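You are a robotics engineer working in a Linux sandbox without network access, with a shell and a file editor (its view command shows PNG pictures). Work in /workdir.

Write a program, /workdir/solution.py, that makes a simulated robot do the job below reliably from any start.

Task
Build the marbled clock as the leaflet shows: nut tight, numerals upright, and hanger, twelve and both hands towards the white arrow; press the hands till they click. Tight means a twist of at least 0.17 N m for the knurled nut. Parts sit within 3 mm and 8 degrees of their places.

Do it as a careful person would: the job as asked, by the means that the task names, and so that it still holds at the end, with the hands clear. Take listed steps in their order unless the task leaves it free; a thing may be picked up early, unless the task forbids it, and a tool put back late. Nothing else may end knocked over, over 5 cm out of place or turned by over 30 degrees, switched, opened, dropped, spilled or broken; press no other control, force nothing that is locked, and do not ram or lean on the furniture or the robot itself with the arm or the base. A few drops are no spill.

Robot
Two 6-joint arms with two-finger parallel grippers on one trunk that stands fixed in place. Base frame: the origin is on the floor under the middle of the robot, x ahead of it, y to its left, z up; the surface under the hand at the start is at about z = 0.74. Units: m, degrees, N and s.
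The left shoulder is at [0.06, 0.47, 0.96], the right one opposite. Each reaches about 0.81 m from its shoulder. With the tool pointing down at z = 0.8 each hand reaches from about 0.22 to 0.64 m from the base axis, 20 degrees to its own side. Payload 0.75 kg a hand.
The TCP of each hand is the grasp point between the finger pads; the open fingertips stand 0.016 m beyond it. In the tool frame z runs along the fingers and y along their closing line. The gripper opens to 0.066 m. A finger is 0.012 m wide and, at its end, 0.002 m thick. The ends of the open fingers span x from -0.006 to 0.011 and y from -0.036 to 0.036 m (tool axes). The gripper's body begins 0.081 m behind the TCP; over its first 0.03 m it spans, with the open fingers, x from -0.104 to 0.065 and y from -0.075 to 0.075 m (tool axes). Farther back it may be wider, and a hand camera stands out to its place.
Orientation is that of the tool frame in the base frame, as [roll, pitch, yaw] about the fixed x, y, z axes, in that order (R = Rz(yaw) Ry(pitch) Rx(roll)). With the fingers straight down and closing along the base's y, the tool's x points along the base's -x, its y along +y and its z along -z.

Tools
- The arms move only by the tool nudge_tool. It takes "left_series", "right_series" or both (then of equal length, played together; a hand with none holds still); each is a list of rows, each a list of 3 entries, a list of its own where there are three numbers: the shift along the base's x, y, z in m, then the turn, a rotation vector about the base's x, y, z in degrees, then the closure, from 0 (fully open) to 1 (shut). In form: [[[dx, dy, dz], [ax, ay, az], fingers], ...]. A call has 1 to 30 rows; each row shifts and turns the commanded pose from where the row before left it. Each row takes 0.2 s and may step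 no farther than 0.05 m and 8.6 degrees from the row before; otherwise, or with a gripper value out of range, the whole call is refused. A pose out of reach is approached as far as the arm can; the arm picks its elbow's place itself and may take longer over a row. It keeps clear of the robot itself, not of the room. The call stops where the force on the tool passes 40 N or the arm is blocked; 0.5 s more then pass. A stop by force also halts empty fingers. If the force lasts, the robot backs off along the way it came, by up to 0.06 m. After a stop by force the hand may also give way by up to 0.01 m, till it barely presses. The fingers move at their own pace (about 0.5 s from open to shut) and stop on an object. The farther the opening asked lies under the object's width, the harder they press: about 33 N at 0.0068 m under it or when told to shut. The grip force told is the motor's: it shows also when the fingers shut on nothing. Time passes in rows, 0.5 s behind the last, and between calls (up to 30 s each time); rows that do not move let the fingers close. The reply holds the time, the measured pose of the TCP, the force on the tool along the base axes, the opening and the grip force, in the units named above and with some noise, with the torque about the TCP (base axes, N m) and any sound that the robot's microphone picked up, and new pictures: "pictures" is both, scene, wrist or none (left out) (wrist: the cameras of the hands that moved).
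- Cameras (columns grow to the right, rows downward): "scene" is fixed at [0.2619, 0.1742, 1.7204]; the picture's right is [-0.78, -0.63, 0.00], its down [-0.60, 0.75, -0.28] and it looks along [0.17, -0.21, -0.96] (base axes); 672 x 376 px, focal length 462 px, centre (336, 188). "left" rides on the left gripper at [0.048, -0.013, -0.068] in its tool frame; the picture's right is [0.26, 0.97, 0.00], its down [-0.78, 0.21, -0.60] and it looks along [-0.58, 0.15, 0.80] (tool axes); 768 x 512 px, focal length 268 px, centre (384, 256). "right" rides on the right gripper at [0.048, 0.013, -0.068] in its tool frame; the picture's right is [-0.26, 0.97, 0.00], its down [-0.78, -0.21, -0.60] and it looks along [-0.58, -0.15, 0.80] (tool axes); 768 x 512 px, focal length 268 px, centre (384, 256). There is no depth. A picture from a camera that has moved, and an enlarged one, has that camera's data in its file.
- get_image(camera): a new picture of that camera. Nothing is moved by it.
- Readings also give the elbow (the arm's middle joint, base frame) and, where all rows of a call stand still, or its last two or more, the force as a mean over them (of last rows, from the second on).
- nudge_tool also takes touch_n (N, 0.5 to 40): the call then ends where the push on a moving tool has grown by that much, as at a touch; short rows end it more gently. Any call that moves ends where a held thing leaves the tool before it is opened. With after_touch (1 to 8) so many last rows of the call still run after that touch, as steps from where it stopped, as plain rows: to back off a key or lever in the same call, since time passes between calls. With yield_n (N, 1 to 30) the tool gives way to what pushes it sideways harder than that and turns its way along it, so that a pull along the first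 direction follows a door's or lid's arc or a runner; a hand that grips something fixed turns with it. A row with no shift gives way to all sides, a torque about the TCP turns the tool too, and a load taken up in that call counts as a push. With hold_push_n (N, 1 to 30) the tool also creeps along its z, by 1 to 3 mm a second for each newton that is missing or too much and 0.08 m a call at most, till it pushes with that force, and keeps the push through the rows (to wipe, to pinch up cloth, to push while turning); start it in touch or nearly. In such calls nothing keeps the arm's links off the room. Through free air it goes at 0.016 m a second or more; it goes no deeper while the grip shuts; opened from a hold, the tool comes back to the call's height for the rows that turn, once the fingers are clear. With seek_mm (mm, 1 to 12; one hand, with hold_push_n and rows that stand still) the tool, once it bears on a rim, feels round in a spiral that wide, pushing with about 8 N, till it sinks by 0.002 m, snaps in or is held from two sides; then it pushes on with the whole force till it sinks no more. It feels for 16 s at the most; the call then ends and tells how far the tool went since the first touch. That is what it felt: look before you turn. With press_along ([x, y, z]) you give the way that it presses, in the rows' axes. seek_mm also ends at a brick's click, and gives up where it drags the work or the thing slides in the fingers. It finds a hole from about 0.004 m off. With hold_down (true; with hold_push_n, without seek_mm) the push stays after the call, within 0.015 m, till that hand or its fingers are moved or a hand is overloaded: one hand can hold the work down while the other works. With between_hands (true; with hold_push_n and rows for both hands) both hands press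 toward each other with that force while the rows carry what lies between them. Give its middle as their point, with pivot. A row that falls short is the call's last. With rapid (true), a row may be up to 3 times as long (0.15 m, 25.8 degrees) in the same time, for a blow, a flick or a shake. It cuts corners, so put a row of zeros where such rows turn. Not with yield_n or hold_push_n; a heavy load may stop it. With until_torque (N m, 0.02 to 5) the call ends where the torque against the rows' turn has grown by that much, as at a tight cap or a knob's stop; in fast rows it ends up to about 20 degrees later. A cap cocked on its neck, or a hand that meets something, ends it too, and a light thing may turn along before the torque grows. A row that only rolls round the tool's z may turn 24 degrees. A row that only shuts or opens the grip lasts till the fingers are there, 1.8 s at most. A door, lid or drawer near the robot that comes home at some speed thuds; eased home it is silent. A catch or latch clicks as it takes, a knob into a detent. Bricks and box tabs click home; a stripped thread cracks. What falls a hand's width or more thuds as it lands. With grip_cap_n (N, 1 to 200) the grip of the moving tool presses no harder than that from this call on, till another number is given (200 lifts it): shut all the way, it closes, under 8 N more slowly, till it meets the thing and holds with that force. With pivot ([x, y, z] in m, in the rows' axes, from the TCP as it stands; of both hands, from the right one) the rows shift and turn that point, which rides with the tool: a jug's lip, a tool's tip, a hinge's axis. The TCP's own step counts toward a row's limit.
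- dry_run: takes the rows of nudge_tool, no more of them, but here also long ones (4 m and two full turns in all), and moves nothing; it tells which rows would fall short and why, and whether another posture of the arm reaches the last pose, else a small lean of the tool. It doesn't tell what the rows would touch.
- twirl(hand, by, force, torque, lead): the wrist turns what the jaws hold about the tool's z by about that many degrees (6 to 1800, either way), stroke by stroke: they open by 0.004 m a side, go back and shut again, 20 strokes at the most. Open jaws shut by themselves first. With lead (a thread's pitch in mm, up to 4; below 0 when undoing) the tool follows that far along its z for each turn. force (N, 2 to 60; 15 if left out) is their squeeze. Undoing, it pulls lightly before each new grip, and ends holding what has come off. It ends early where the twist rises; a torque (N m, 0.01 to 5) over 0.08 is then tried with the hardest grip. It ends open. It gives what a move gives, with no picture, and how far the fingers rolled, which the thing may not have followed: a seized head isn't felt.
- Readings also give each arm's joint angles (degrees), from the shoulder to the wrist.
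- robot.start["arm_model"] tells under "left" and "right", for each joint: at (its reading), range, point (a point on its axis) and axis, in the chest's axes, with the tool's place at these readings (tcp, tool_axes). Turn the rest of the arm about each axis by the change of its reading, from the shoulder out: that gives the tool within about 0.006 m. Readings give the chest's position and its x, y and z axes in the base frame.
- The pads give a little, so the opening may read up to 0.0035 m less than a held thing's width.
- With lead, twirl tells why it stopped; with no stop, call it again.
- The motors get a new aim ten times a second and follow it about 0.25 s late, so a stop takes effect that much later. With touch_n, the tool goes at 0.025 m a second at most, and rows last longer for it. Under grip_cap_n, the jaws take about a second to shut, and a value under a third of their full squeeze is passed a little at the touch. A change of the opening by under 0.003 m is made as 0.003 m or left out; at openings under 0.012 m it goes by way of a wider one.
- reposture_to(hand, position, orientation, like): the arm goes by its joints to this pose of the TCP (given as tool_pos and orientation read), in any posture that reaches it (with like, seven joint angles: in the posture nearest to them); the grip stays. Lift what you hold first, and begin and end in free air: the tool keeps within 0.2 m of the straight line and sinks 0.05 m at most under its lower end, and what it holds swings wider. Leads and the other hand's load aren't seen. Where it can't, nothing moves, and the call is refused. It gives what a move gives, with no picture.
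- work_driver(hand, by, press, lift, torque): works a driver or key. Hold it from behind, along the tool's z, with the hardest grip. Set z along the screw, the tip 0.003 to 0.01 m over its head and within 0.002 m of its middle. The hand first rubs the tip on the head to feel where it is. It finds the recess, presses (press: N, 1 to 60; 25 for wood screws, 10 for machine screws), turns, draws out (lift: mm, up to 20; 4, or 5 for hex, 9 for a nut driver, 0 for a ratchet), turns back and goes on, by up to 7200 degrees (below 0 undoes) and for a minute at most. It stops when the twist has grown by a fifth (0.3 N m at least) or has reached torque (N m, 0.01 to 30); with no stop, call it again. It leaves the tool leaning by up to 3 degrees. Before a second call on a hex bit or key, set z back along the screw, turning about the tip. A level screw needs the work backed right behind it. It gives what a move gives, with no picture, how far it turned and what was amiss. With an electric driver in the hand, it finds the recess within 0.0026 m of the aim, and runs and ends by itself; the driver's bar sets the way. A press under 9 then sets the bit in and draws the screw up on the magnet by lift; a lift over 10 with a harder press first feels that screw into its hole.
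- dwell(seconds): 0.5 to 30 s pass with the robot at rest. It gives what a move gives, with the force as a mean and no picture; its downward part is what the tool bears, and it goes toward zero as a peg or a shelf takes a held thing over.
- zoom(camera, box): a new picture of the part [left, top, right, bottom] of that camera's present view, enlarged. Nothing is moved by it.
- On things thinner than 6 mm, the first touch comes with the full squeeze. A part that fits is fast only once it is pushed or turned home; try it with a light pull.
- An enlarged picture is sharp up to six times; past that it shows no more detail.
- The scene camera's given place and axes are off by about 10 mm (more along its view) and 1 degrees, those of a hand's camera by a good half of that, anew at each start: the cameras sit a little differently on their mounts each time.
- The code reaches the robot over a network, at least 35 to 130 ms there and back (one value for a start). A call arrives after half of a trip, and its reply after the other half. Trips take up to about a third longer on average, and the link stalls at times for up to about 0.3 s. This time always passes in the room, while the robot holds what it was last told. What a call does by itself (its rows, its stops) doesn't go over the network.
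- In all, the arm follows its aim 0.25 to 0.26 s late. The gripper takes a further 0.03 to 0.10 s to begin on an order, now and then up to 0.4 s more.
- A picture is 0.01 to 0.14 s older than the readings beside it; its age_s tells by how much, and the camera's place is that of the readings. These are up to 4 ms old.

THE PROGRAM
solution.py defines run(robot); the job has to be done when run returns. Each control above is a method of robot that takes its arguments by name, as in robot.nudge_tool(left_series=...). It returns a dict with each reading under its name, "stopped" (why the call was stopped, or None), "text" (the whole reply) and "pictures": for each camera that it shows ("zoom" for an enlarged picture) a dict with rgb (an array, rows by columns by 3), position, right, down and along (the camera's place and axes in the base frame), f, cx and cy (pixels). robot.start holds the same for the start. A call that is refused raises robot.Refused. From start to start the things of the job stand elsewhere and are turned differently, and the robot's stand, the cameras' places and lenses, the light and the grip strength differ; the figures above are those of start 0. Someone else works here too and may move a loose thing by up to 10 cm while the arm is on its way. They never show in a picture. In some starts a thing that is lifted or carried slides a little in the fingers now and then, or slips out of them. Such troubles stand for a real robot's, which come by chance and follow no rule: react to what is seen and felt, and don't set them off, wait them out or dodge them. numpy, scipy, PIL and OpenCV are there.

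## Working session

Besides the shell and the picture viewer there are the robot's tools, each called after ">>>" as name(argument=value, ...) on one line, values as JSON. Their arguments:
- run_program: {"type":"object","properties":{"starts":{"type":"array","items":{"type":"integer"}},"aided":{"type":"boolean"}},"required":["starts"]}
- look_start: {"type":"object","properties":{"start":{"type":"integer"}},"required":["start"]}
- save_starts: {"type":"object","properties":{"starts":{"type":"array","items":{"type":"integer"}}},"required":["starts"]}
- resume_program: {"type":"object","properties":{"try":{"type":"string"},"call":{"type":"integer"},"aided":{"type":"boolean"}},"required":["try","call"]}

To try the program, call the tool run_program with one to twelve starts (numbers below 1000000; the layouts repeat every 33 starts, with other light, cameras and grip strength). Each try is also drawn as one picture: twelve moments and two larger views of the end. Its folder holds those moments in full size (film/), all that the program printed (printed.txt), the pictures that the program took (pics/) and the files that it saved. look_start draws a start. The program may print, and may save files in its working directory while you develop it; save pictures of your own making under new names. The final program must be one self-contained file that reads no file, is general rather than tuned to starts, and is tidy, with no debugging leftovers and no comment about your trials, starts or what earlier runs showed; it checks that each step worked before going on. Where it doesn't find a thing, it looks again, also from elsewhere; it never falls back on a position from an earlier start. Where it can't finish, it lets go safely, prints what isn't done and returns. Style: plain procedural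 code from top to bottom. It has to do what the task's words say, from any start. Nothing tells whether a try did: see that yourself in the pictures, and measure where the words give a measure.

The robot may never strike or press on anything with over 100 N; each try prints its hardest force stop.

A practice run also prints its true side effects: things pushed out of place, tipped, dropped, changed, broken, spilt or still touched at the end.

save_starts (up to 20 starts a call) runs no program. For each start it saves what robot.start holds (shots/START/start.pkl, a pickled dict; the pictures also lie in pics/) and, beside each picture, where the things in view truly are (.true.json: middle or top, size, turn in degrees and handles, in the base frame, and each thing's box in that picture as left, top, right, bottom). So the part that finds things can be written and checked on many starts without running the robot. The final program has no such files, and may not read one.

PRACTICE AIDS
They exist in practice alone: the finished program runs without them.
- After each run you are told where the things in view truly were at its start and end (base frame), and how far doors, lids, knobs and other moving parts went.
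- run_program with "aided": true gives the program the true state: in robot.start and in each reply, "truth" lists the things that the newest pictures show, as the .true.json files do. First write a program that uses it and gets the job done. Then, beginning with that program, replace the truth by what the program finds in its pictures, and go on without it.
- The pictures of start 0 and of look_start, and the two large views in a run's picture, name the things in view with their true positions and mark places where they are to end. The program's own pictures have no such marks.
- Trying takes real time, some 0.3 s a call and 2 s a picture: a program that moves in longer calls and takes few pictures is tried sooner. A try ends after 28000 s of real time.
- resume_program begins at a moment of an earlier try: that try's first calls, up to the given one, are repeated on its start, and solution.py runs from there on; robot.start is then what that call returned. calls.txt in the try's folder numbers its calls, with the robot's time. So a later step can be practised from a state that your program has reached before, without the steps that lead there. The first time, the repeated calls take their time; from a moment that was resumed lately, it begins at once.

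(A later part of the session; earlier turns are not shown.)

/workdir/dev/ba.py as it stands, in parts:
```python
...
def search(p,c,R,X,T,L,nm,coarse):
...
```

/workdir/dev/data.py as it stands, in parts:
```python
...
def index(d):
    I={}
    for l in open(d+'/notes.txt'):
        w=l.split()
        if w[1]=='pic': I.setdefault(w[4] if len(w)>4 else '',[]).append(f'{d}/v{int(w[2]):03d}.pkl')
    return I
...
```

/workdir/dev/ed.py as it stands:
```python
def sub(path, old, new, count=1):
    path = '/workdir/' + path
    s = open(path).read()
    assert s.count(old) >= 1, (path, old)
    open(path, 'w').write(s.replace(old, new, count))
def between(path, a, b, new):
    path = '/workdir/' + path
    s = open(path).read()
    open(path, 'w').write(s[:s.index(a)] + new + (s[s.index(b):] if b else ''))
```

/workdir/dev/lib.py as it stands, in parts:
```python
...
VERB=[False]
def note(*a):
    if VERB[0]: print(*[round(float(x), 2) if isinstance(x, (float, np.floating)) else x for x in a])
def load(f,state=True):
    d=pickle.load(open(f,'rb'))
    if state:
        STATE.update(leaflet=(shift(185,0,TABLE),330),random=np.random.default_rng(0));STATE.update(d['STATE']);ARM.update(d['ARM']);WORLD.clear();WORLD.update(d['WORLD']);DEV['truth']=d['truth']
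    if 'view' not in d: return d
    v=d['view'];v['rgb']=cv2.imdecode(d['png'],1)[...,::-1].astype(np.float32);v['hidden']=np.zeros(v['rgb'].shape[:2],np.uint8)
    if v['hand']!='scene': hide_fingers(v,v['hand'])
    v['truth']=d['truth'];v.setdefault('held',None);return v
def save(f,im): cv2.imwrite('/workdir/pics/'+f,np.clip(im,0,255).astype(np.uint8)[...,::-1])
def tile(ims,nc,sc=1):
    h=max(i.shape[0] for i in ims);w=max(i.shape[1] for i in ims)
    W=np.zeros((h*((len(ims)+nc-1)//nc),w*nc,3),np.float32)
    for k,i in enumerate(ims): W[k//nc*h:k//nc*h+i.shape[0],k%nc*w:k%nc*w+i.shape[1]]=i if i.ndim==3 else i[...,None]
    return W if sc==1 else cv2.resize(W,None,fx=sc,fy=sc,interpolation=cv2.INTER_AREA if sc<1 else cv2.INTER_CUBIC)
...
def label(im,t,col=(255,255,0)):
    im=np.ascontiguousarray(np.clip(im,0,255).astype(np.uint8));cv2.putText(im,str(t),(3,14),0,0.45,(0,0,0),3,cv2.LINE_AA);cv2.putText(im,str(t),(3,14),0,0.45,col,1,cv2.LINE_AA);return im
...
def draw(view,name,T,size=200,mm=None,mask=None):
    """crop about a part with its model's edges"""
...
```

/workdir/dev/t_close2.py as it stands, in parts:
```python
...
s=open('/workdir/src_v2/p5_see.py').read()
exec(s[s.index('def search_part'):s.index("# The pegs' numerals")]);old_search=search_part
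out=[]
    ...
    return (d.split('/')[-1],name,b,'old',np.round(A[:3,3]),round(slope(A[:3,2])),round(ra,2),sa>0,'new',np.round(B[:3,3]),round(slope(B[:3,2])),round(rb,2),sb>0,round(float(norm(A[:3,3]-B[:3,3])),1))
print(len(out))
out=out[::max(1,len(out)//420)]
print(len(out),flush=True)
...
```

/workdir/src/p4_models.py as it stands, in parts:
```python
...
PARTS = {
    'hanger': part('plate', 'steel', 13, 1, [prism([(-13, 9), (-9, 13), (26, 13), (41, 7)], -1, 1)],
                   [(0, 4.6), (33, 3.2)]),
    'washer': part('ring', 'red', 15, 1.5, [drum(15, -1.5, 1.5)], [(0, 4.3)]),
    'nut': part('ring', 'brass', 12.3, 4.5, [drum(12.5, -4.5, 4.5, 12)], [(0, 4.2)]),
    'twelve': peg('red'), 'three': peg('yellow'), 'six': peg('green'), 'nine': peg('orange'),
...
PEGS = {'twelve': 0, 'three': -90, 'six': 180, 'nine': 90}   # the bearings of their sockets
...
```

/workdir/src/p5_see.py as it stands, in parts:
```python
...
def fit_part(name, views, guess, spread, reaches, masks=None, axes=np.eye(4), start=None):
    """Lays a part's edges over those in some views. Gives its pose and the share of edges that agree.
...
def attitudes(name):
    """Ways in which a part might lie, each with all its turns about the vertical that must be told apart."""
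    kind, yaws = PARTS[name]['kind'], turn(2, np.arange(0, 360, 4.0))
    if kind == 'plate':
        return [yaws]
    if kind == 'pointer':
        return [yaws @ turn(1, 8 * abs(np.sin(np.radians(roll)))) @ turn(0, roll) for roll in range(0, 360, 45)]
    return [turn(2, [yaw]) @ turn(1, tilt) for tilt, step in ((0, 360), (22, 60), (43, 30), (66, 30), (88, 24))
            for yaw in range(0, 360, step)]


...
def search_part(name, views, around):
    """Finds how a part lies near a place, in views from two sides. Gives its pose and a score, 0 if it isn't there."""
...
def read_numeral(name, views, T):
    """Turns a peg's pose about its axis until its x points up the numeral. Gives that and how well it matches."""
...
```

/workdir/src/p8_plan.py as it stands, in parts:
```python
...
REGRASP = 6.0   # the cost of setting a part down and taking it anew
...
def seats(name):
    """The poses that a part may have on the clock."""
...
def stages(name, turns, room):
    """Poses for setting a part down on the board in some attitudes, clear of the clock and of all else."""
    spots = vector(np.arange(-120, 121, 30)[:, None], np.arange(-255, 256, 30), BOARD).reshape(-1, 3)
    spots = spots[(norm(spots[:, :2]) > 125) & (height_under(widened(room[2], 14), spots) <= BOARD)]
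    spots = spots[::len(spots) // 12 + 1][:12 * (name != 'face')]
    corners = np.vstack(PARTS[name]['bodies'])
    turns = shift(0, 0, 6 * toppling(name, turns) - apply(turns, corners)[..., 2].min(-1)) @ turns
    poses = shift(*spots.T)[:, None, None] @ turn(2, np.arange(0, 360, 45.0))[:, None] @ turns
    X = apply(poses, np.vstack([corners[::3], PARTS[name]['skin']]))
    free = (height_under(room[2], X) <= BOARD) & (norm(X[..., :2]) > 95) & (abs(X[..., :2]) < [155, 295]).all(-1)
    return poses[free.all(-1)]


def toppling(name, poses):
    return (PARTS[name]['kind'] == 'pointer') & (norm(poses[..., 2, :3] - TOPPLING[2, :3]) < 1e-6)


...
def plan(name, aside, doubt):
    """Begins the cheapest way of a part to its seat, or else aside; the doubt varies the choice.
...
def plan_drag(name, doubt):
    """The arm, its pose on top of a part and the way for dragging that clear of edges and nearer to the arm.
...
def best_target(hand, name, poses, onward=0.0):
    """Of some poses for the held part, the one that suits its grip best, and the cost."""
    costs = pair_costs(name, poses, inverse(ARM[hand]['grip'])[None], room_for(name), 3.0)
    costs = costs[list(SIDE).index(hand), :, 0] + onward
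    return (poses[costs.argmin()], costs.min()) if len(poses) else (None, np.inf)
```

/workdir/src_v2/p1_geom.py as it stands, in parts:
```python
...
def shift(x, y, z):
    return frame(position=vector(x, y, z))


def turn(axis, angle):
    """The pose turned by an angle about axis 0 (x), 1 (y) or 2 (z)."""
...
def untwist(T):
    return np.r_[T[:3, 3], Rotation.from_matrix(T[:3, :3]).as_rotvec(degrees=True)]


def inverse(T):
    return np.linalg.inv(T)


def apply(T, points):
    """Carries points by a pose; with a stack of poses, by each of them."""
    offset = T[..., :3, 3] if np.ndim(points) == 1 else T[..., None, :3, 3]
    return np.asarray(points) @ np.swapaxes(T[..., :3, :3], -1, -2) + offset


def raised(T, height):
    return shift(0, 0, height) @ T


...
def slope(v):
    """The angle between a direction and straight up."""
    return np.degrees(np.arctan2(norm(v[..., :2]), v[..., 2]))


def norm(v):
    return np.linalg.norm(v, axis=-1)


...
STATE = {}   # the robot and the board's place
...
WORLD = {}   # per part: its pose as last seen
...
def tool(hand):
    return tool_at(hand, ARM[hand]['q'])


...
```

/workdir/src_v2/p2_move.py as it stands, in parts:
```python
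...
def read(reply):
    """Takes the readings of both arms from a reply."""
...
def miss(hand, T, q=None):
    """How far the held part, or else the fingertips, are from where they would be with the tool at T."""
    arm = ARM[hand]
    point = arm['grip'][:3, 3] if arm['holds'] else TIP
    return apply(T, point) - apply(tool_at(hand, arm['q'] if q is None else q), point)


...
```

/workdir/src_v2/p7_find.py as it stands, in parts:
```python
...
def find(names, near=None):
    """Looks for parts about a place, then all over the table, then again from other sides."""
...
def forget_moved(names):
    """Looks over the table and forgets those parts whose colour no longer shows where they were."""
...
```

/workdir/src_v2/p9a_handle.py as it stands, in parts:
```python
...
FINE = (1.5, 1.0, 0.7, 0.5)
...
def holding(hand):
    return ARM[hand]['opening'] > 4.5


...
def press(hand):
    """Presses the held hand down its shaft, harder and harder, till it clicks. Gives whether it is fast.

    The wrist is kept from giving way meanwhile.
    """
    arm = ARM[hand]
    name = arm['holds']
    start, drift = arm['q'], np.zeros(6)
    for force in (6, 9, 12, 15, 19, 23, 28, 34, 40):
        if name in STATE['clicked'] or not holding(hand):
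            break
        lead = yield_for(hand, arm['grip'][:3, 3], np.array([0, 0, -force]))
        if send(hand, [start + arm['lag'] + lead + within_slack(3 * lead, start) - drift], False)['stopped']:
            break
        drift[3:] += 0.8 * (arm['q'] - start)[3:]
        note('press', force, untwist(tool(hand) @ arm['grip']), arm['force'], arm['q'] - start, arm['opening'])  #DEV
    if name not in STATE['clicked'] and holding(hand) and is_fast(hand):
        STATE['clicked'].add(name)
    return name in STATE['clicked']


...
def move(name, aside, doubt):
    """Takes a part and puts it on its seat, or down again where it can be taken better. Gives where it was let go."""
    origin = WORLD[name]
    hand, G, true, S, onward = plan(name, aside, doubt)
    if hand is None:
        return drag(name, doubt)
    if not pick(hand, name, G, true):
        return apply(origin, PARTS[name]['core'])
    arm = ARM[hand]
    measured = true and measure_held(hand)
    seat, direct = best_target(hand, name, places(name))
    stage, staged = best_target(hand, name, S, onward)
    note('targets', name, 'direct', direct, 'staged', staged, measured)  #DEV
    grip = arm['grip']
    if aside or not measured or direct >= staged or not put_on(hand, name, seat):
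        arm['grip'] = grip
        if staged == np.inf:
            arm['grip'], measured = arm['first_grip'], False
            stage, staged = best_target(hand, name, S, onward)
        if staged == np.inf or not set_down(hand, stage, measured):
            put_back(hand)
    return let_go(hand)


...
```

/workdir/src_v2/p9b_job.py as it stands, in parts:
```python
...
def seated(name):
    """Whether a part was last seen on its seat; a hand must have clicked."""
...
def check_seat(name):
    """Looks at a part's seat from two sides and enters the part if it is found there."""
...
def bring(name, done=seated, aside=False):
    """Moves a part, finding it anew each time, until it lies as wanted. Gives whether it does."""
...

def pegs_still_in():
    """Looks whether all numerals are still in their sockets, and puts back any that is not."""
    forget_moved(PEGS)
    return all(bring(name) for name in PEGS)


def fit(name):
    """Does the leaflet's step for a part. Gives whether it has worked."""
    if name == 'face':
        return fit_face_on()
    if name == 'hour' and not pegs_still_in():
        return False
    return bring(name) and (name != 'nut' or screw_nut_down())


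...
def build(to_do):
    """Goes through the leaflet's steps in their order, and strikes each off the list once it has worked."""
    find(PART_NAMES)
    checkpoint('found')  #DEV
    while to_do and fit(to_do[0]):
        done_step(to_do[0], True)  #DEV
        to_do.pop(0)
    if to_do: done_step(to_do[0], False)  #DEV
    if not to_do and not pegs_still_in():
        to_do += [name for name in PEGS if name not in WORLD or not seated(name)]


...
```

```bash
cd /workdir && cat > /tmp/s.py <<'EOF'
exec(open('/workdir/dev/lib.py').read())
run=sys.argv[1];ns=[int(a) for a in sys.argv[4:]]
ims=[label(cv2.resize(load('/workdir/runs/%s/v%03d.pkl'%(run,n))['rgb'],(int(sys.argv[3]),int(sys.argv[3])*2//3),interpolation=cv2.INTER_AREA),n) for n in ns]
save('b.png',tile(ims,int(sys.argv[2])))
EOF
python3 /tmp/s.py 057_start1493 3 520 209 210 212 225 227 230 232 238 240 && cp pics/b.png pics/b1.png && python3 /tmp/s.py 057_start1294 3 520 198 199 201 203 205 206 207 214 216 && cp pics/b.png pics/b2.png
```

```text
(no output)
```

View /workdir/pics/b1.png

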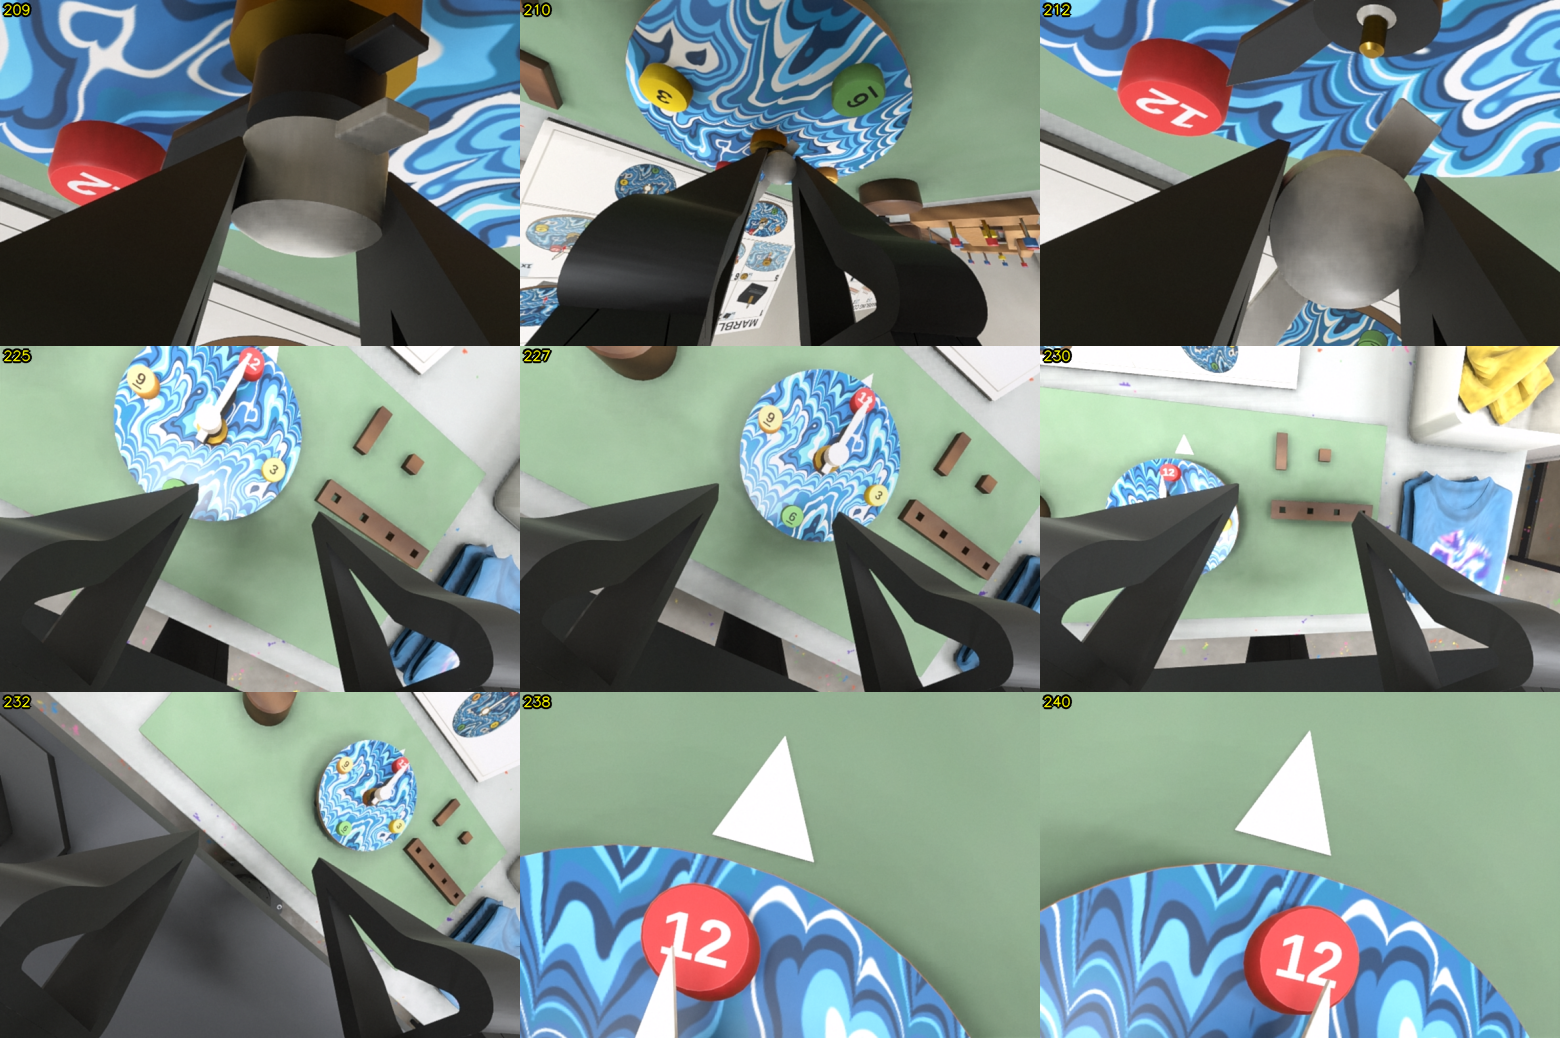

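View /workdir/pics/b2.png

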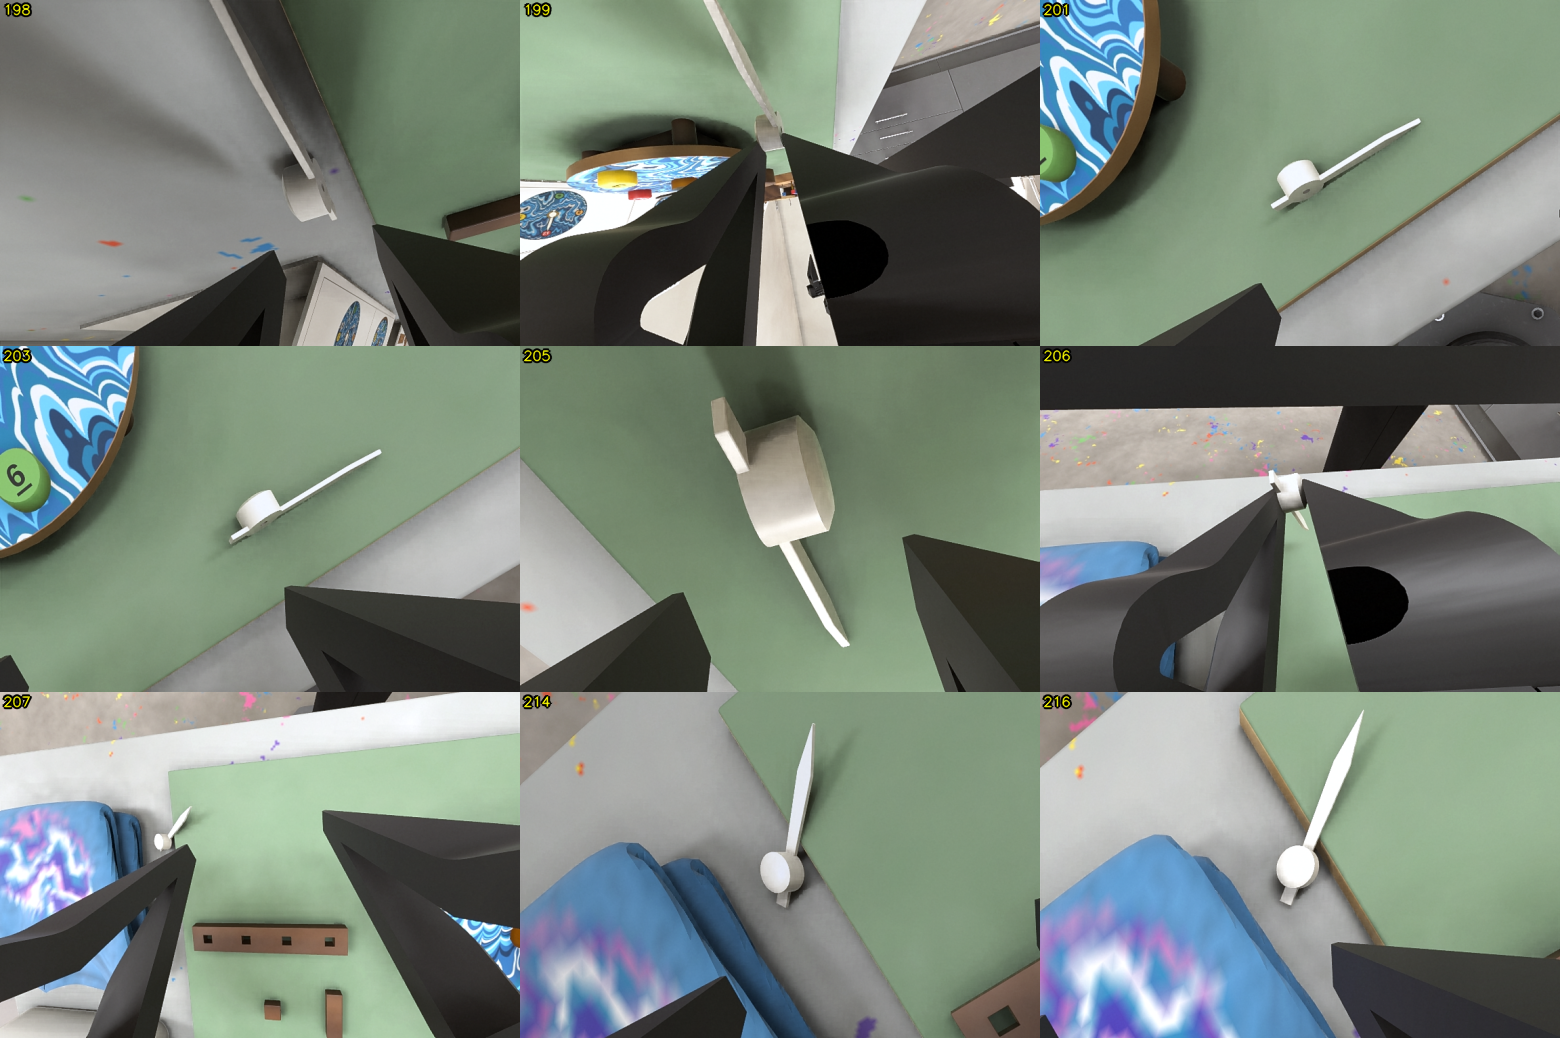

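```bash
cd /workdir && for s in 1493 1394 1427 1526; do echo == $s; awk '/CHECKPOINT hour/{f=1} f' runs/057_start$s/notes.txt | grep " press \| point \| fast \|HEARD\|targets\|plan \| held " | head -22 | cut -c1-200; done
```

```text
== 1493
1177.4 plan minute left total 10.45 lean -35.0 G [-3.18 -1.32 13.68] [-0.38  0.92  0.  ]
1192.4 held minute [ 3.14  2.01 -0.71  0.73 -1.29 -4.57] outline 0.2 share 0.75 match 1.0 opening 15.6
1192.4 targets minute direct 3.18 staged 11.24 True
1200.0 held minute [ 0.31  0.13  0.11  0.88 -2.03 -0.58] outline 0.89 share 0.75 match 1.0 opening 15.6
1209.5 held minute [ 0.64  0.66 -0.74 -0.75  0.93  0.17] outline 0.8 share 0.87 match 1.0 opening 15.6
1209.5 point -0.76 [ -0.4    1.7  810.05] 1.16
1210.4 press 6 [ -3.37   0.87 808.19  -1.74   1.72   1.58] [ 5.9 -3.2  7.8] [-0.12 -0.09  0.05  1.42 -0.31  0.22] 15.6
1211.2 press 9 [ -5.67   0.94 806.72  -1.85   2.22   1.88] [-0.3  1.6  8.8] [-0.08 -0.04  0.1   2.08 -0.25  0.11] 15.6
1211.9 press 12 [ -8.12   0.65 804.03  -1.51   2.54   1.73] [ 2.1 -4.3  8. ] [ 0.17  0.26  0.14  2.23 -0.15  0.04] 15.6
1212.7 press 15 [-12.04   1.36 799.03  -0.76   2.87   1.35] [ 0.1 -1.1  8.2] [ 0.59  0.75  0.47  2.08 -0.12  0.15] 15.6
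1213.4 press 19 [-12.14   1.3  798.54  -0.7    2.79   1.14] [ 1.6 -4.3 12.4] [ 0.65  0.77  0.59  1.88 -0.26  0.2 ] 15.6
1214.2 press 23 [-12.82   1.21 798.26  -0.49   2.79   0.94] [ 1.3 -4.4 17.3] [ 0.77  0.81  0.63  1.78 -0.18  0.14] 15.6
1214.9 press 28 [-15.04   0.48 795.9   -0.51   3.24   0.83] [ 0.8 -3.4 17.3] [ 0.9   1.    0.68  2.21 -0.34 -0.08] 15.6
1215.7 press 34 [-17.38  -0.22 791.72  -0.48   3.73   0.86] [ 3.6 -6.6 20.5] [ 1.04  1.47  0.63  2.64 -0.52 -0.12] 15.6
1216.5 press 40 [-17.48  -0.2  791.62  -0.48   3.73   0.96] [ 0.4 -0.3 23.8] [ 1.05  1.49  0.61  2.66 -0.48 -0.03] 15.6
1221.1 fast [  0.04   1.09 781.15  -0.97   1.14  -0.46]
1227.3 held minute [-0.49 -0.31  0.68 -0.77  2.49  3.58] outline 0.2 share 0.22 match 1.0 opening 15.6
1236.2 held minute [ 1.39  0.49  2.4   3.23 -6.69  9.62] outline 0.61 share 0.15 match 1.0 opening 15.6
1250.6 plan minute left total 2.19 lean 15.0 G [-5.75 -2.38 11.54] [ 0.38 -0.92  0.  ]
1276.6 held minute [ 0.42  0.   -0.03 -0.26 -0.73 -0.47] outline 0.99 share 0.89 match 1.0 opening 15.6
1276.6 targets minute direct 0.04 staged 8.1 True
1286.0 held minute [ 0.04  0.1   0.14 -0.53  1.2  -0.39] outline 0.81 share 0.73 match 1.0 opening 15.6
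== 1394
1116.4 plan minute left total 9.48 lean -35.01 G [-3.18 -1.32 13.68] [-0.38  0.92  0.  ]
1139.1 held minute [ 2.53  1.88 -1.42  1.92 -1.88 -6.66] outline 0.04 share 0.79 match 1.0 opening 15.8
1139.1 targets minute direct 3.08 staged 11.13 True
1146.8 held minute [ 0.24  0.38 -0.31  0.56 -0.03  0.78] outline 0.94 share 0.86 match 1.0 opening 15.8
1153.7 held minute [ 0.14  0.17 -0.1   0.33  0.05  0.7 ] outline 0.9 share 0.87 match 1.0 opening 15.8
1153.7 point -0.91 [  0.96  -0.57 809.84] 0.36
1154.6 press 6 [ -3.04  -2.05 807.13  -1.07   0.72   2.8 ] [0.9 0.  7.9] [-0.07  0.01 -0.04  1.78 -0.29  0.18] 15.8
1155.4 press 9 [ -6.89  -3.07 802.41  -0.97   1.38   2.93] [ 0.1 -1.8  7.2] [ 0.21  0.5  -0.08  2.42 -0.31  0.2 ] 15.5
1156.2 press 12 [ -6.94  -2.99 802.27  -0.65   1.22   2.63] [-0.1 -1.8 11. ] [ 0.33  0.57 -0.05  2.08 -0.22  0.18] 15.5
1157.0 press 15 [ -6.97  -2.9  802.17  -0.23   0.91   2.02] [ 0.6 -2.2 11.8] [ 0.53  0.6   0.15  1.42 -0.25  0.2 ] 15.5
1157.8 press 19 [ -9.04  -2.94 800.15  -0.07   1.34   2.02] [-1.4 -1.8 13.5] [ 0.63  0.78  0.15  1.85 -0.18 -0.04] 15.8
1158.5 press 23 [-11.5   -3.34 797.17   0.15   1.5    1.75] [-0.3 -3.2 15.6] [ 0.92  1.04  0.37  1.77 -0.35  0.13] 15.8
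1159.3 press 28 [-19.44  -0.34 786.22   0.82   2.98   2.04] [ 0.8 -3.8 11.6] [ 1.2   1.91  1.    2.86 -0.57  0.06] 15.1
1160.1 press 34 [-19.44  -0.11 786.12   1.     3.07   1.74] [-2.3 -0.8 15.9] [ 1.19  1.91  1.02  2.84 -0.57 -0.28] 14.8
1160.8 press 40 [-19.43  -0.05 786.04   1.05   2.98   1.64] [ 1.9 -5.1 19.1] [ 1.23  1.91  1.09  2.69 -0.62 -0.22] 14.8
1165.6 fast [  1.01   0.55 782.1   -0.44   0.52   1.37]
1172.3 held minute [ 0.26  0.04 -0.32  3.03 -3.68 -6.53] outline 0.29 share 0.29 match 1.0 opening 14.8
1181.1 held minute [-0.2  -0.17 -0.53 -0.39  0.82 -0.01] outline 0.16 share 0.04 match 1.0 opening 14.8
1197.9 plan minute left total 2.16 lean 15.0 G [-5.75 -2.38 11.54] [ 0.38 -0.92  0.  ]
1226.8 held minute [ 0.09 -0.19 -0.42 -0.89  0.42 -1.39] outline 0.99 share 0.77 match 1.0 opening 15.8
1226.8 targets minute direct 0.03 staged 8.08 True
1236.3 held minute [ 0.08  0.08  0.25 -0.16 -0.88  0.3 ] outline 0.82 share 0.82 match 1.0 opening 15.8
== 1427
1193.7 plan minute left total 9.52 lean -35.01 G [-3.18 -1.32 13.68] [-0.38  0.92  0.  ]
1216.9 held minute [ 3.11  1.85 -1.18  0.37 -1.22 -3.8 ] outline 0.15 share 0.75 match 1.0 opening 15.5
1216.9 targets minute direct 3.21 staged 11.27 True
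1223.9 held minute [ 0.25  0.35 -0.25  0.26 -0.12  0.78] outline 0.96 share 0.73 match 1.0 opening 15.5
1231.5 held minute [ 0.09  0.03 -0.04  0.   -0.07 -0.2 ] outline 0.83 share 0.84 match 1.0 opening 15.5
1231.5 point -0.0 [  1.41  -1.13 810.76] 0.84
1232.5 press 6 [ -0.21  -2.49 809.17  -1.43  -0.01   1.05] [-2.1  4.4 13.1] [-0.17  0.02 -0.18  1.29 -0.33  0.08] 15.5
1233.4 press 9 [ -1.36  -3.37 807.69  -1.95   0.4    1.29] [ 2.3 -2.7 10.6] [-0.24  0.04 -0.14  1.9  -0.71  0.05] 15.5
1234.3 press 12 [ -2.29  -3.53 806.95  -1.93   0.53   1.34] [ 3.  -4.1 11.7] [-0.16  0.1  -0.13  2.04 -0.67  0.07] 15.5
1235.1 press 15 [ -8.19  -2.92 801.61  -0.98   0.95   1.04] [ 2.  -2.7 10.3] [ 0.5   0.6   0.25  2.01 -0.33  0.3 ] 15.5
1236.0 press 19 [ -8.99  -2.75 800.69  -0.65   1.12   0.75] [ 0.3 -1.5 12.7] [ 0.58  0.72  0.26  2.04 -0.24 -0.03] 15.5
1236.8 press 23 [-10.59  -3.06 799.25  -0.34   1.27   0.66] [ 1.6 -2.8 15.9] [ 0.79  0.94  0.19  2.12 -0.03 -0.08] 15.5
1237.6 press 28 [-12.34  -2.89 798.17  -0.37   1.49   0.81] [ 1.6 -5.3 18.7] [ 0.89  0.95  0.33  2.37 -0.04  0.02] 15.5
1238.5 press 34 [-18.57  -2.93 790.81  -0.34   2.35   0.92] [ 2.7 -5.4 19. ] [ 1.29  1.47  0.82  3.04 -0.51  0.35] 15.5
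1239.3 press 40 [-18.47  -2.81 790.71  -0.15   2.43   0.62] [-1.2 -2.3 24.8] [ 1.28  1.49  0.81  3.03 -0.5   0.  ] 15.5
1244.2 fast [ -0.37   1.01 781.47  -0.69   0.4    0.3 ]
1250.8 held minute [ 0.3  -0.09  0.07  1.11 -1.27 -5.05] outline 0.4 share 0.28 match 1.0 opening 15.5
1260.0 held minute [ 1.69  0.72  1.15 -2.86  5.92  6.  ] outline 0.19 share 0.07 match 1.0 opening 15.5
1277.7 plan minute left total 2.21 lean 14.99 G [-5.75 -2.38 11.54] [ 0.38 -0.92  0.  ]
1305.7 held minute [-0.21 -0.14 -1.03 -0.79 -0.01 -0.55] outline 0.97 share 0.92 match 1.0 opening 15.5
1305.7 targets minute direct 0.04 staged 8.09 True
1315.2 held minute [-0.06 -0.06 -0.26 -0.37  0.42 -0.24] outline 0.81 share 0.74 match 1.0 opening 15.5
== 1526
1118.3 plan minute left total 9.43 lean -35.0 G [-3.18 -1.32 13.68] [-0.38  0.92  0.  ]
1139.9 held minute [-0.64  0.11  1.35  1.1  -0.55 -0.79] outline 0.18 share 0.5 match 1.0 opening 15.7
1139.9 targets minute direct 3.26 staged 11.32 True
1146.8 held minute [-0.42 -0.13 -0.9  -2.97  6.33 -2.84] outline 1.0 share 0.73 match 1.0 opening 15.7
1161.2 held minute [ 0.23  0.21  0.32  0.39 -0.32 -0.67] outline 0.83 share 0.74 match 1.0 opening 15.7
1161.2 point 0.06 [  1.37  -0.07 808.88] 0.88
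1161.2 HEARD minute heard: snap True
1162.2 press 6 [  0.69   0.23 807.16  -1.75   0.52   0.1 ] [ 1.4  2.8 10.1] [-0.34 -0.04 -0.09  1.22 -0.42 -0.05] 15.7
```

```bash
cd /workdir && python3 - <<'EOF'
import glob,re,numpy as np
rows=[]
for f in sorted(glob.glob('runs/0[45]*/notes.txt')):
    stage=''
    for l in open(f):
        w=l.split()
        if len(w)>2 and w[1]=='STEP': stage=w[2]
        if len(w)>2 and w[1]=='cover' and stage in('nine','minute'):
            c=[float(x) for x in re.search(r'\[(.*)\]',l)[1].split()]
            rows.append((max(c),f.split('/')[1],stage,w[2],c))
rows.sort()
print(len(rows))
for r in rows[:28]: print(r)
EOF
```

```text
624
(0.08, '057_start1064', 'nine', 'three', [0.0, 0.08, 0.0, 0.08])
(0.12, '057_start1064', 'minute', 'three', [0.0, 0.07, 0.0, 0.12])
(0.12, '057_start1064', 'minute', 'twelve', [0.0, 0.0, 0.04, 0.12])
(0.13, '049_start224', 'minute', 'three', [0.0, 0.1, 0.0, 0.13])
(0.18, '051_start437', 'nine', 'three', [0.0, 0.12, 0.0, 0.18])
(0.19, '045_start100', 'minute', 'three', [0.0, 0.0, 0.0, 0.19])
(0.19, '049_start202', 'nine', 'three', [0.0, 0.11, 0.0, 0.19])
(0.19, '049_start224', 'nine', 'three', [0.0, 0.07, 0.0, 0.19])
(0.19, '051_start437', 'minute', 'three', [0.0, 0.19, 0.0, 0.15])
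(0.22, '049_start202', 'minute', 'three', [0.0, 0.08, 0.0, 0.22])
(0.24, '057_start1064', 'minute', 'six', [0.14, 0.0, 0.24, 0.09])
(0.27, '050_start232', 'nine', 'three', [0.0, 0.0, 0.0, 0.27])
(0.29, '046_start115', 'minute', 'three', [0.0, 0.29, 0.0, 0.17])
(0.32, '057_start1493', 'nine', 'three', [0.0, 0.05, 0.0, 0.32])
(0.33, '050_start232', 'minute', 'three', [0.0, 0.0, 0.0, 0.33])
(0.34, '045_start100', 'nine', 'three', [0.0, 0.0, 0.0, 0.34])
(0.34, '046_start115', 'nine', 'three', [0.0, 0.34, 0.0, 0.23])
(0.34, '057_start1493', 'minute', 'three', [0.0, 0.09, 0.0, 0.34])
(0.37, '057_start1064', 'nine', 'twelve', [0.0, 0.0, 0.37, 0.34])
(0.41, '057_start1460', 'minute', 'twelve', [0.0, 0.0, 0.22, 0.41])
(0.42, '045_start13', 'nine', 'twelve', [0.07, 0.42, 0.28, 0.0])
(0.43, '044_start23', 'minute', 'twelve', [0.0, 0.0, 0.35, 0.43])
(0.43, '049_start202', 'minute', 'twelve', [0.0, 0.43, 0.37, 0.26])
(0.43, '057_start1493', 'minute', 'twelve', [0.0, 0.41, 0.43, 0.37])
(0.44, '045_start127', 'minute', 'three', [0.2, 0.11, 0.0, 0.44])
(0.46, '057_start1394', 'minute', 'twelve', [0.0, 0.11, 0.43, 0.46])
(0.47, '044_start18', 'nine', 'three', [0.46, 0.39, 0.0, 0.47])
(0.47, '045_start127', 'nine', 'three', [0.28, 0.12, 0.0, 0.47])
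```

```bash
cd /workdir && cat > dev/t_press.py <<'EOF'
import glob,re,numpy as np,collections
S=collections.defaultdict(list)
for f in sorted(glob.glob('/workdir/runs/0[45]*/notes.txt')):
    if int(f.split('/')[3][:3])<44: continue
    cur=None;plans=[];trial=None
    def close():
        global trial
        if trial and trial['point']: S[trial['key']].append((trial['ok'],trial['n'],f.split('/')[3],trial['name']))
        trial=None
    for l in open(f):
        w=l.split()
        if len(w)<3: continue
        if w[1]=='plan' and w[2] in('hour','minute'):
            close();m=re.search(r'total (\S+) lean (\S+) G \[(.*?)\] \[(.*?)\]',l);plans.append((float(m[1]),float(m[2]),abs(float(m[4].split()[0]))))
        elif w[1]=='targets' and w[2] in('hour','minute') and plans:
            p=min(plans);plans=[];trial={'key':(int(round((p[1]-5)/10)*10+5),'along' if p[2]>0.55 else 'across'),'ok':False,'n':0,'point':False,'name':w[2]}
        elif trial and w[1]=='point': trial['point']=True
        elif trial and w[1]=='press': trial['n']+=1
        elif trial and w[1]=='HEARD' and w[-1]=='True': trial['ok']=True;trial['point']=True
        elif w[1] in('STEP','reseat'): close();plans=[]
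    close()
for k in sorted(S): 
    v=S[k];print(k,len(v),'failed',sum(not x[0] for x in v),'mean presses %.1f'%np.mean([x[1] for x in v]),[x[2][:3]+x[2][9:]+x[3][0] for x in v if not x[0]])
EOF
python3 dev/t_press.py
```

```text
(-45, 'along') 1 failed 0 mean presses 1.0 []
(-35, 'across') 6 failed 5 mean presses 7.7 ['0571064m', '0571394m', '0571427m', '0571460m', '0571493m']
(-35, 'along') 4 failed 0 mean presses 2.5 []
(-25, 'across') 1 failed 0 mean presses 3.0 []
(-15, 'across') 2 failed 1 mean presses 5.0 ['051337m']
(-5, 'across') 4 failed 3 mean presses 1.2 ['04413h', '04513h', '046112h']
(5, 'across') 4 failed 1 mean presses 2.0 ['049229m']
(15, 'across') 82 failed 14 mean presses 2.0 ['04410m', '04423m', '04423m', '04426h', '045100m', '045100m', '046115m', '046115h', '046116m', '049224h', '050232m', '050240m', '051347m', '0571288m']
(15, 'along') 1 failed 0 mean presses 1.0 []
(25, 'across') 62 failed 10 mean presses 1.7 ['04418h', '0449m', '045104h', '046108m', '046109m', '049203h', '049207m', '050236h', '050240m', '0571297m']
(25, 'along') 9 failed 1 mean presses 4.1 ['050286h']
(35, 'across') 17 failed 6 mean presses 1.0 ['045105m', '046105m', '049204m', '050237m', '051336m', '0571293m']
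(35, 'along') 3 failed 2 mean presses 0.7 ['045131m', '046131m']
```

```bash
cd /workdir && awk '/CHECKPOINT hour/{f=1} f' runs/057_start1288/notes.txt | grep " press \| point \| fast \|HEARD\|targets\|plan \|STEP" | cut -c1-170; grep -n "HEARD" -B8 -A4 src/p2_move.py | head -50
```

```text
1318.6 plan minute left total 2.06 lean 15.02 G [ 5.75  2.38 11.54] [-0.38  0.92  0.  ]
1333.4 targets minute direct 0.03 staged 8.09 True
1345.7 point 0.0 [ -0.8    0.96 808.03] 0.21
1345.7 HEARD minute heard: snap True
1346.8 press 6 [ -0.46   1.11 806.83   0.61  -0.64  -0.43] [ 0.8 -1.8  9.9] [ 0.29  0.11 -0.08 -0.78 -0.14  0.03] 15.7
1356.4 STEP minute True
14-def within_slack(lead, q):
15-    return np.clip(lead, -slack_at(q), slack_at(q))
16-
17-
18-def listen(reply):
19-    """Notes a click of the part that is being handled."""
20-    if re.search('heard:.*(snap|click)', reply['text']):
21-        STATE['clicked'].add(STATE['handling'])
22:        note('HEARD', STATE['handling'], reply['text'][-200:].split('\n')[-1], 'left_tool_pos' in reply or 'right_tool_pos' in reply)  #DEV
23-
24-
25-def read(reply):
26-    """Takes the readings of both arms from a reply."""
```

```bash
cd /workdir && sed -i "s/elif w\[1\] in('STEP','reseat'): close();plans=\[\]/elif w[1] in('STEP','reseat','plan'): close();plans=[]/" dev/t_press.py && python3 dev/t_press.py
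```

```text
(-45, 'along') 1 failed 0 mean presses 1.0 []
(-35, 'across') 6 failed 5 mean presses 7.7 ['0571064m', '0571394m', '0571427m', '0571460m', '0571493m']
(-35, 'along') 4 failed 0 mean presses 2.5 []
(-25, 'across') 1 failed 0 mean presses 3.0 []
(-15, 'across') 2 failed 1 mean presses 5.0 ['051337m']
(-5, 'across') 1 failed 0 mean presses 5.0 []
(5, 'across') 3 failed 0 mean presses 2.7 []
(15, 'across') 72 failed 4 mean presses 2.3 ['04423m', '045100m', '046115h', '050240m']
(15, 'along') 1 failed 0 mean presses 1.0 []
(25, 'across') 52 failed 0 mean presses 2.0 []
(25, 'along') 9 failed 1 mean presses 4.1 ['050286h']
(35, 'across') 11 failed 0 mean presses 1.5 []
(35, 'along') 1 failed 0 mean presses 2.0 []
```

```bash
cd /workdir && python3 - <<'EOF'
import glob,re,numpy as np
ok=[];bad=[]
for f in sorted(glob.glob('/workdir/runs/0[45]*/notes.txt')):
    if int(f.split('/')[3][:3])<44: continue
    p0=None;seq=[];heard=False
    for l in list(open(f))+['0 STEP x']:
        w=l.split()
        if len(w)<3: continue
        if w[1]=='point' and not seq: p0=np.array([float(x) for x in re.search(r'\[(.*?)\]',l)[1].split()]);heard=False
        elif w[1]=='HEARD': heard=True
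        elif w[1]=='press' and p0 is not None:
            p=np.array([float(x) for x in re.search(r'\[(.*?)\]',l)[1].split()])[:3]
            if not heard: seq.append(p-p0)
            elif seq: ok.append((np.round(np.max([np.hypot(*d[:2]) for d in seq]),1),np.round(np.min([d[2] for d in seq]),1),np.round(np.max([np.linalg.norm(d) for d in seq]),1),f.split('/')[3]));seq=[]
        elif w[1] in('STEP','plan','fast','pic') and seq:
            (ok if heard else bad).append((np.round(np.max([np.hypot(*d[:2]) for d in seq]),1),np.round(np.min([d[2] for d in seq]),1),np.round(np.max([np.linalg.norm(d) for d in seq]),1),f.split('/')[3]));seq=[]
print(len(ok));print([tuple(map(str,o)) for o in sorted(ok,key=lambda o:o[2])[-8:]]);print([tuple(map(str,o)) for o in bad])
EOF
```

```text
83
[('0.8', '-1.8', '1.9', '049_start224'), ('1.5', '-1.8', '2.3', '044_start3'), ('1.0', '-2.2', '2.4', '045_start106'), ('0.3', '-3.0', '3.0', '045_start124'), ('0.6', '-3.2', '3.3', '049_start205'), ('0.9', '-3.6', '3.7', '050_start233'), ('2.4', '-3.4', '4.1', '057_start1311'), ('0.9', '-5.1', '5.2', '051_start385')]
[('2.6', '-6.6', '6.7', '044_start23'), ('4.9', '-6.8', '8.3', '045_start100'), ('8.9', '4.4', '15.0', '046_start115'), ('6.6', '-10.9', '12.8', '050_start240'), ('2.4', '-3.3', '4.0', '050_start286'), ('1.2', '-0.4', '1.3', '050_start286'), ('1.4', '-0.6', '1.5', '050_start286'), ('8.8', '-8.6', '12.3', '051_start337'), ('18.9', '-20.1', '27.6', '057_start1064'), ('20.4', '-23.8', '31.3', '057_start1394'), ('20.1', '-20.0', '28.3', '057_start1427'), ('21.0', '-19.1', '28.4', '057_start1460'), ('17.2', '-18.4', '25.2', '057_start1493')]
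```

```bash
cd /workdir && python3 - <<'EOF'
import sys; sys.path.insert(0,'dev')
from ed import *
# press: end where the fingers slide off
sub('src/p9a_handle.py', '''    The wrist is kept from giving way meanwhile.
''', '''    The wrist is kept from giving way meanwhile, and the press ends early if the fingers slide off the hub.
''')
sub('src/p9a_handle.py', '''    start, drift = arm['q'], np.zeros(6)
    for force in (6, 9, 12, 15, 19, 23, 28, 34, 40):
        if name in STATE['clicked'] or not holding(hand):
''', '''    start, pose, drift = arm['q'], tool(hand), np.zeros(6)
    for force in (6, 9, 12, 15, 19, 23, 28, 34, 40):
        if name in STATE['clicked'] or not holding(hand) or norm(miss(hand, pose)) > 7:
''')
sub('src/p9a_handle.py', '''    stage, staged = best_target(hand, name, S, onward)
    note('targets',''', '''    if PARTS[name]['kind'] == 'pointer' and arm['grip'][0, 2] < -0.17:   # leaning back, the fingers press poorly
        direct += 2 * REGRASP
    stage, staged = best_target(hand, name, S, onward)
    note('targets',''')
# toppling room
sub('src/p8_plan.py', '''    X = apply(poses, np.vstack([corners[::3], PARTS[name]['skin']]))
''', '''    fallen = poses @ shift(0, 0, -55 * toppling(name, turns))
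    X = np.concatenate([apply(T, np.vstack([corners[::3], PARTS[name]['skin']])) for T in (poses, fallen)], -2)
''')
# leaning hands
sub('src/p5_see.py', '''    if kind == 'pointer':
        return [yaws @ turn(1, 8 * abs(np.sin(np.radians(roll)))) @ turn(0, roll) for roll in range(0, 360, 45)]
''', '''    if kind == 'pointer':   # on level ground, or with its blade resting on the board's edge
        lying = [(8 * abs(np.sin(np.radians(roll))), roll) for roll in range(0, 360, 45)]
        leaning = itertools.product((-10, -20, -30), range(0, 360, 90))
        return [yaws @ turn(1, pitch) @ turn(0, roll) for pitch, roll in (*lying, *leaning)]
''')
between('src/p9b_job.py', 'def pegs_still_in():', 'def fit(name):', '''def still_in(name):
    """Whether a numeral that has been put in is found in its square socket, where it can't have turned."""
    if name not in WORLD:
        check_seat(name)
    return (name in WORLD or find([name])) and norm((WORLD[name] - seats(name)[0])[:3, 3]) < 4


def pegs_lost():
    """Looks whether all numerals are still in, and puts back any that is not. Gives those that stay out."""
    forget_moved(PEGS)
    return [name for name in PEGS if not (still_in(name) or name in WORLD and bring(name))]


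''')
sub('src/p9b_job.py', "    if name == 'hour' and not pegs_still_in():\n", "    if name == 'hour' and pegs_lost():\n")
sub('src/p9b_job.py', '''    if not to_do and not pegs_still_in():
        to_do += [name for name in PEGS if name not in WORLD or not seated(name)]
''', '''    if not to_do:
        to_do += pegs_lost()
''')
EOF
sed -n '/^def miss/,/^def /p' src/p2_move.py; cat > /tmp/t8.py <<'EOF'
exec(open('/workdir/dev/lib.py').read())
VERB[0]=True
import time
for a,b in ((214,216),(222,224),(254,256),(283,285)):
    vs=[load('/workdir/runs/057_start1294/v%03d.pkl'%i) for i in (a,b)]
    t=time.time();T,s=search_part('minute',vs,np.array([-87,-314,757.]));print(time.time()-t,untwist(T),'pitch',90-slope(T[:3,0]))
    if a==214:
        save('b.png',tile([draw(v,'minute',T,400,100) for v in vs],2))
        WORLD['minute']=T;t=time.time();r=plan('minute',False,0);print(r[0],r[2],time.time()-t)
        if r[0] is None: plan_drag('minute',0)
        WORLD.pop('minute')
# the numeral under the minute hand
vs=[load('/workdir/runs/057_start1493/v%03d.pkl'%i) for i in (238,240)]
seat=seats('twelve')[0]
T,share=max((fit_part('twelve',vs,raised(seat,z),[1.5,1.5,2,2,2,6],(2.5,)+FINE) for z in (0,3,6,-3,-6)),key=lambda f:f[1])
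T,m=read_numeral('twelve',vs,T);print(untwist(inverse(seat)@T),share,m)
T,s=search_part('twelve',vs,np.array([86,-5,757.]));print(untwist(inverse(seat)@T),s)
EOF
python3 /tmp/t8.py
```

```text
def miss(hand, T, q=None):
    """How far the held part, or else the fingertips, are from where they would be with the tool at T."""
    arm = ARM[hand]
    point = arm['grip'][:3, 3] if arm['holds'] else TIP
    return apply(T, point) - apply(tool_at(hand, arm['q'] if q is None else q), point)


def wrist_bend(hand, way):
search minute [ -86.9  -314.01  751.32] tilt 23.51 outline 0.81 share 0.65 gap -0.02 0.0 1.13
1.2731754779815674 [ -86.9  -314.01  751.32   17.29  -22.88  121.39] pitch 21.253167464836167
plan minute right total 10.42 lean 11.51 G [ 8.48 -3.51  9.67] [0.38 0.92 0.  ]
right True 0.3392064571380615
search minute [ -87.55 -313.45  751.85] tilt 26.95 outline 0.75 share 0.66 gap -0.01 0.0 1.03
1.6067063808441162 [ -87.55 -313.45  751.85   17.02  -28.03  120.23] pitch 23.061367418532186
search minute [ -87.12 -313.85  751.4 ] tilt 24.43 outline 0.77 share 0.76 gap -0.02 0.0 1.18
2.133333921432495 [ -87.12 -313.85  751.4    16.36  -24.86  120.89] pitch 21.37220191625633
search minute [ -87.29 -313.49  751.71] tilt 25.45 outline 0.73 share 0.6 gap -0.02 0.0 0.98
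1.2484068870544434 [ -87.29 -313.49  751.71   18.31  -25.02  120.68] pitch 22.854939582116884
[ 0.07  0.77  0.34 -0.67 -0.7   0.92] 0.4854771784232365 0.9031294828913028
search twelve [ 61.45   0.87 786.21] tilt 180.0 outline 0.86 share 0.61 gap 0.0 0.0 0.93
[  -0.47    0.88   -0.29 -179.97   -2.94   -0.  ] 0.929775794288208
```

View /workdir/pics/b.png

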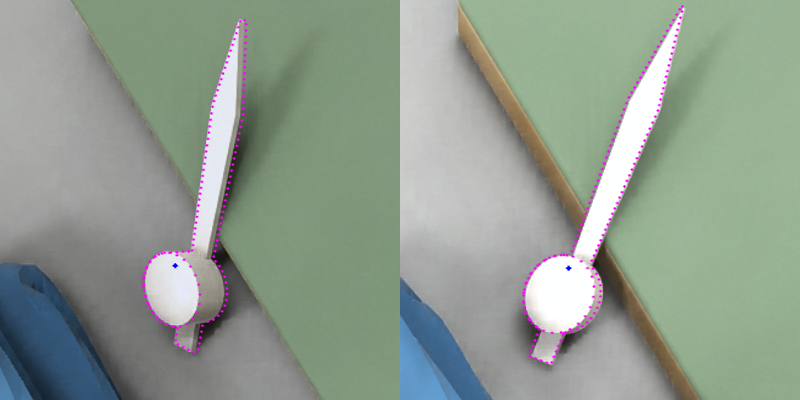

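```bash
cd /workdir && python3 - <<'EOF'
import sys; sys.path.insert(0,'dev')
from ed import *
between('src/p9b_job.py', 'def still_in(name):', 'def pegs_lost():', '''def still_in(name):
    """Whether a numeral that has been put in is found in its square socket, where it can't have turned."""
    if name not in WORLD:
        check_seat(name)
    there = (name in WORLD or find([name])) and norm((WORLD[name] - seats(name)[0])[:3, 3]) < 4
    if there:
        WORLD[name] = seats(name)[0]
    return there


''')
s=open('/workdir/dev/t_close2.py').read()
s=s.replace("exec(s[s.index('def search_part'):s.index(\"# The pegs' numerals\")]);old_search=search_part","exec(s[s.index('def search_part'):s.index(\"# The pegs' numerals\")].replace('attitudes(name)','old_attitudes(name)'));old_search=search_part\nexec(s[s.index('def attitudes'):s.index('def stem_evidence')].replace('def attitudes','def old_attitudes'))")
s=s.replace("print(len(out))\nout=out[::max(1,len(out)//420)]","out=[o for o in out if o[1] in ('hour','minute')]\nprint(len(out))\nout=out[::max(1,len(out)//330)]")
open('/workdir/dev/t_close3.py','w').write(s)
EOF
OMP_NUM_THREADS=1 OPENBLAS_NUM_THREADS=1 timeout 575 python3 dev/t_close3.py
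```

```text
434
434
```

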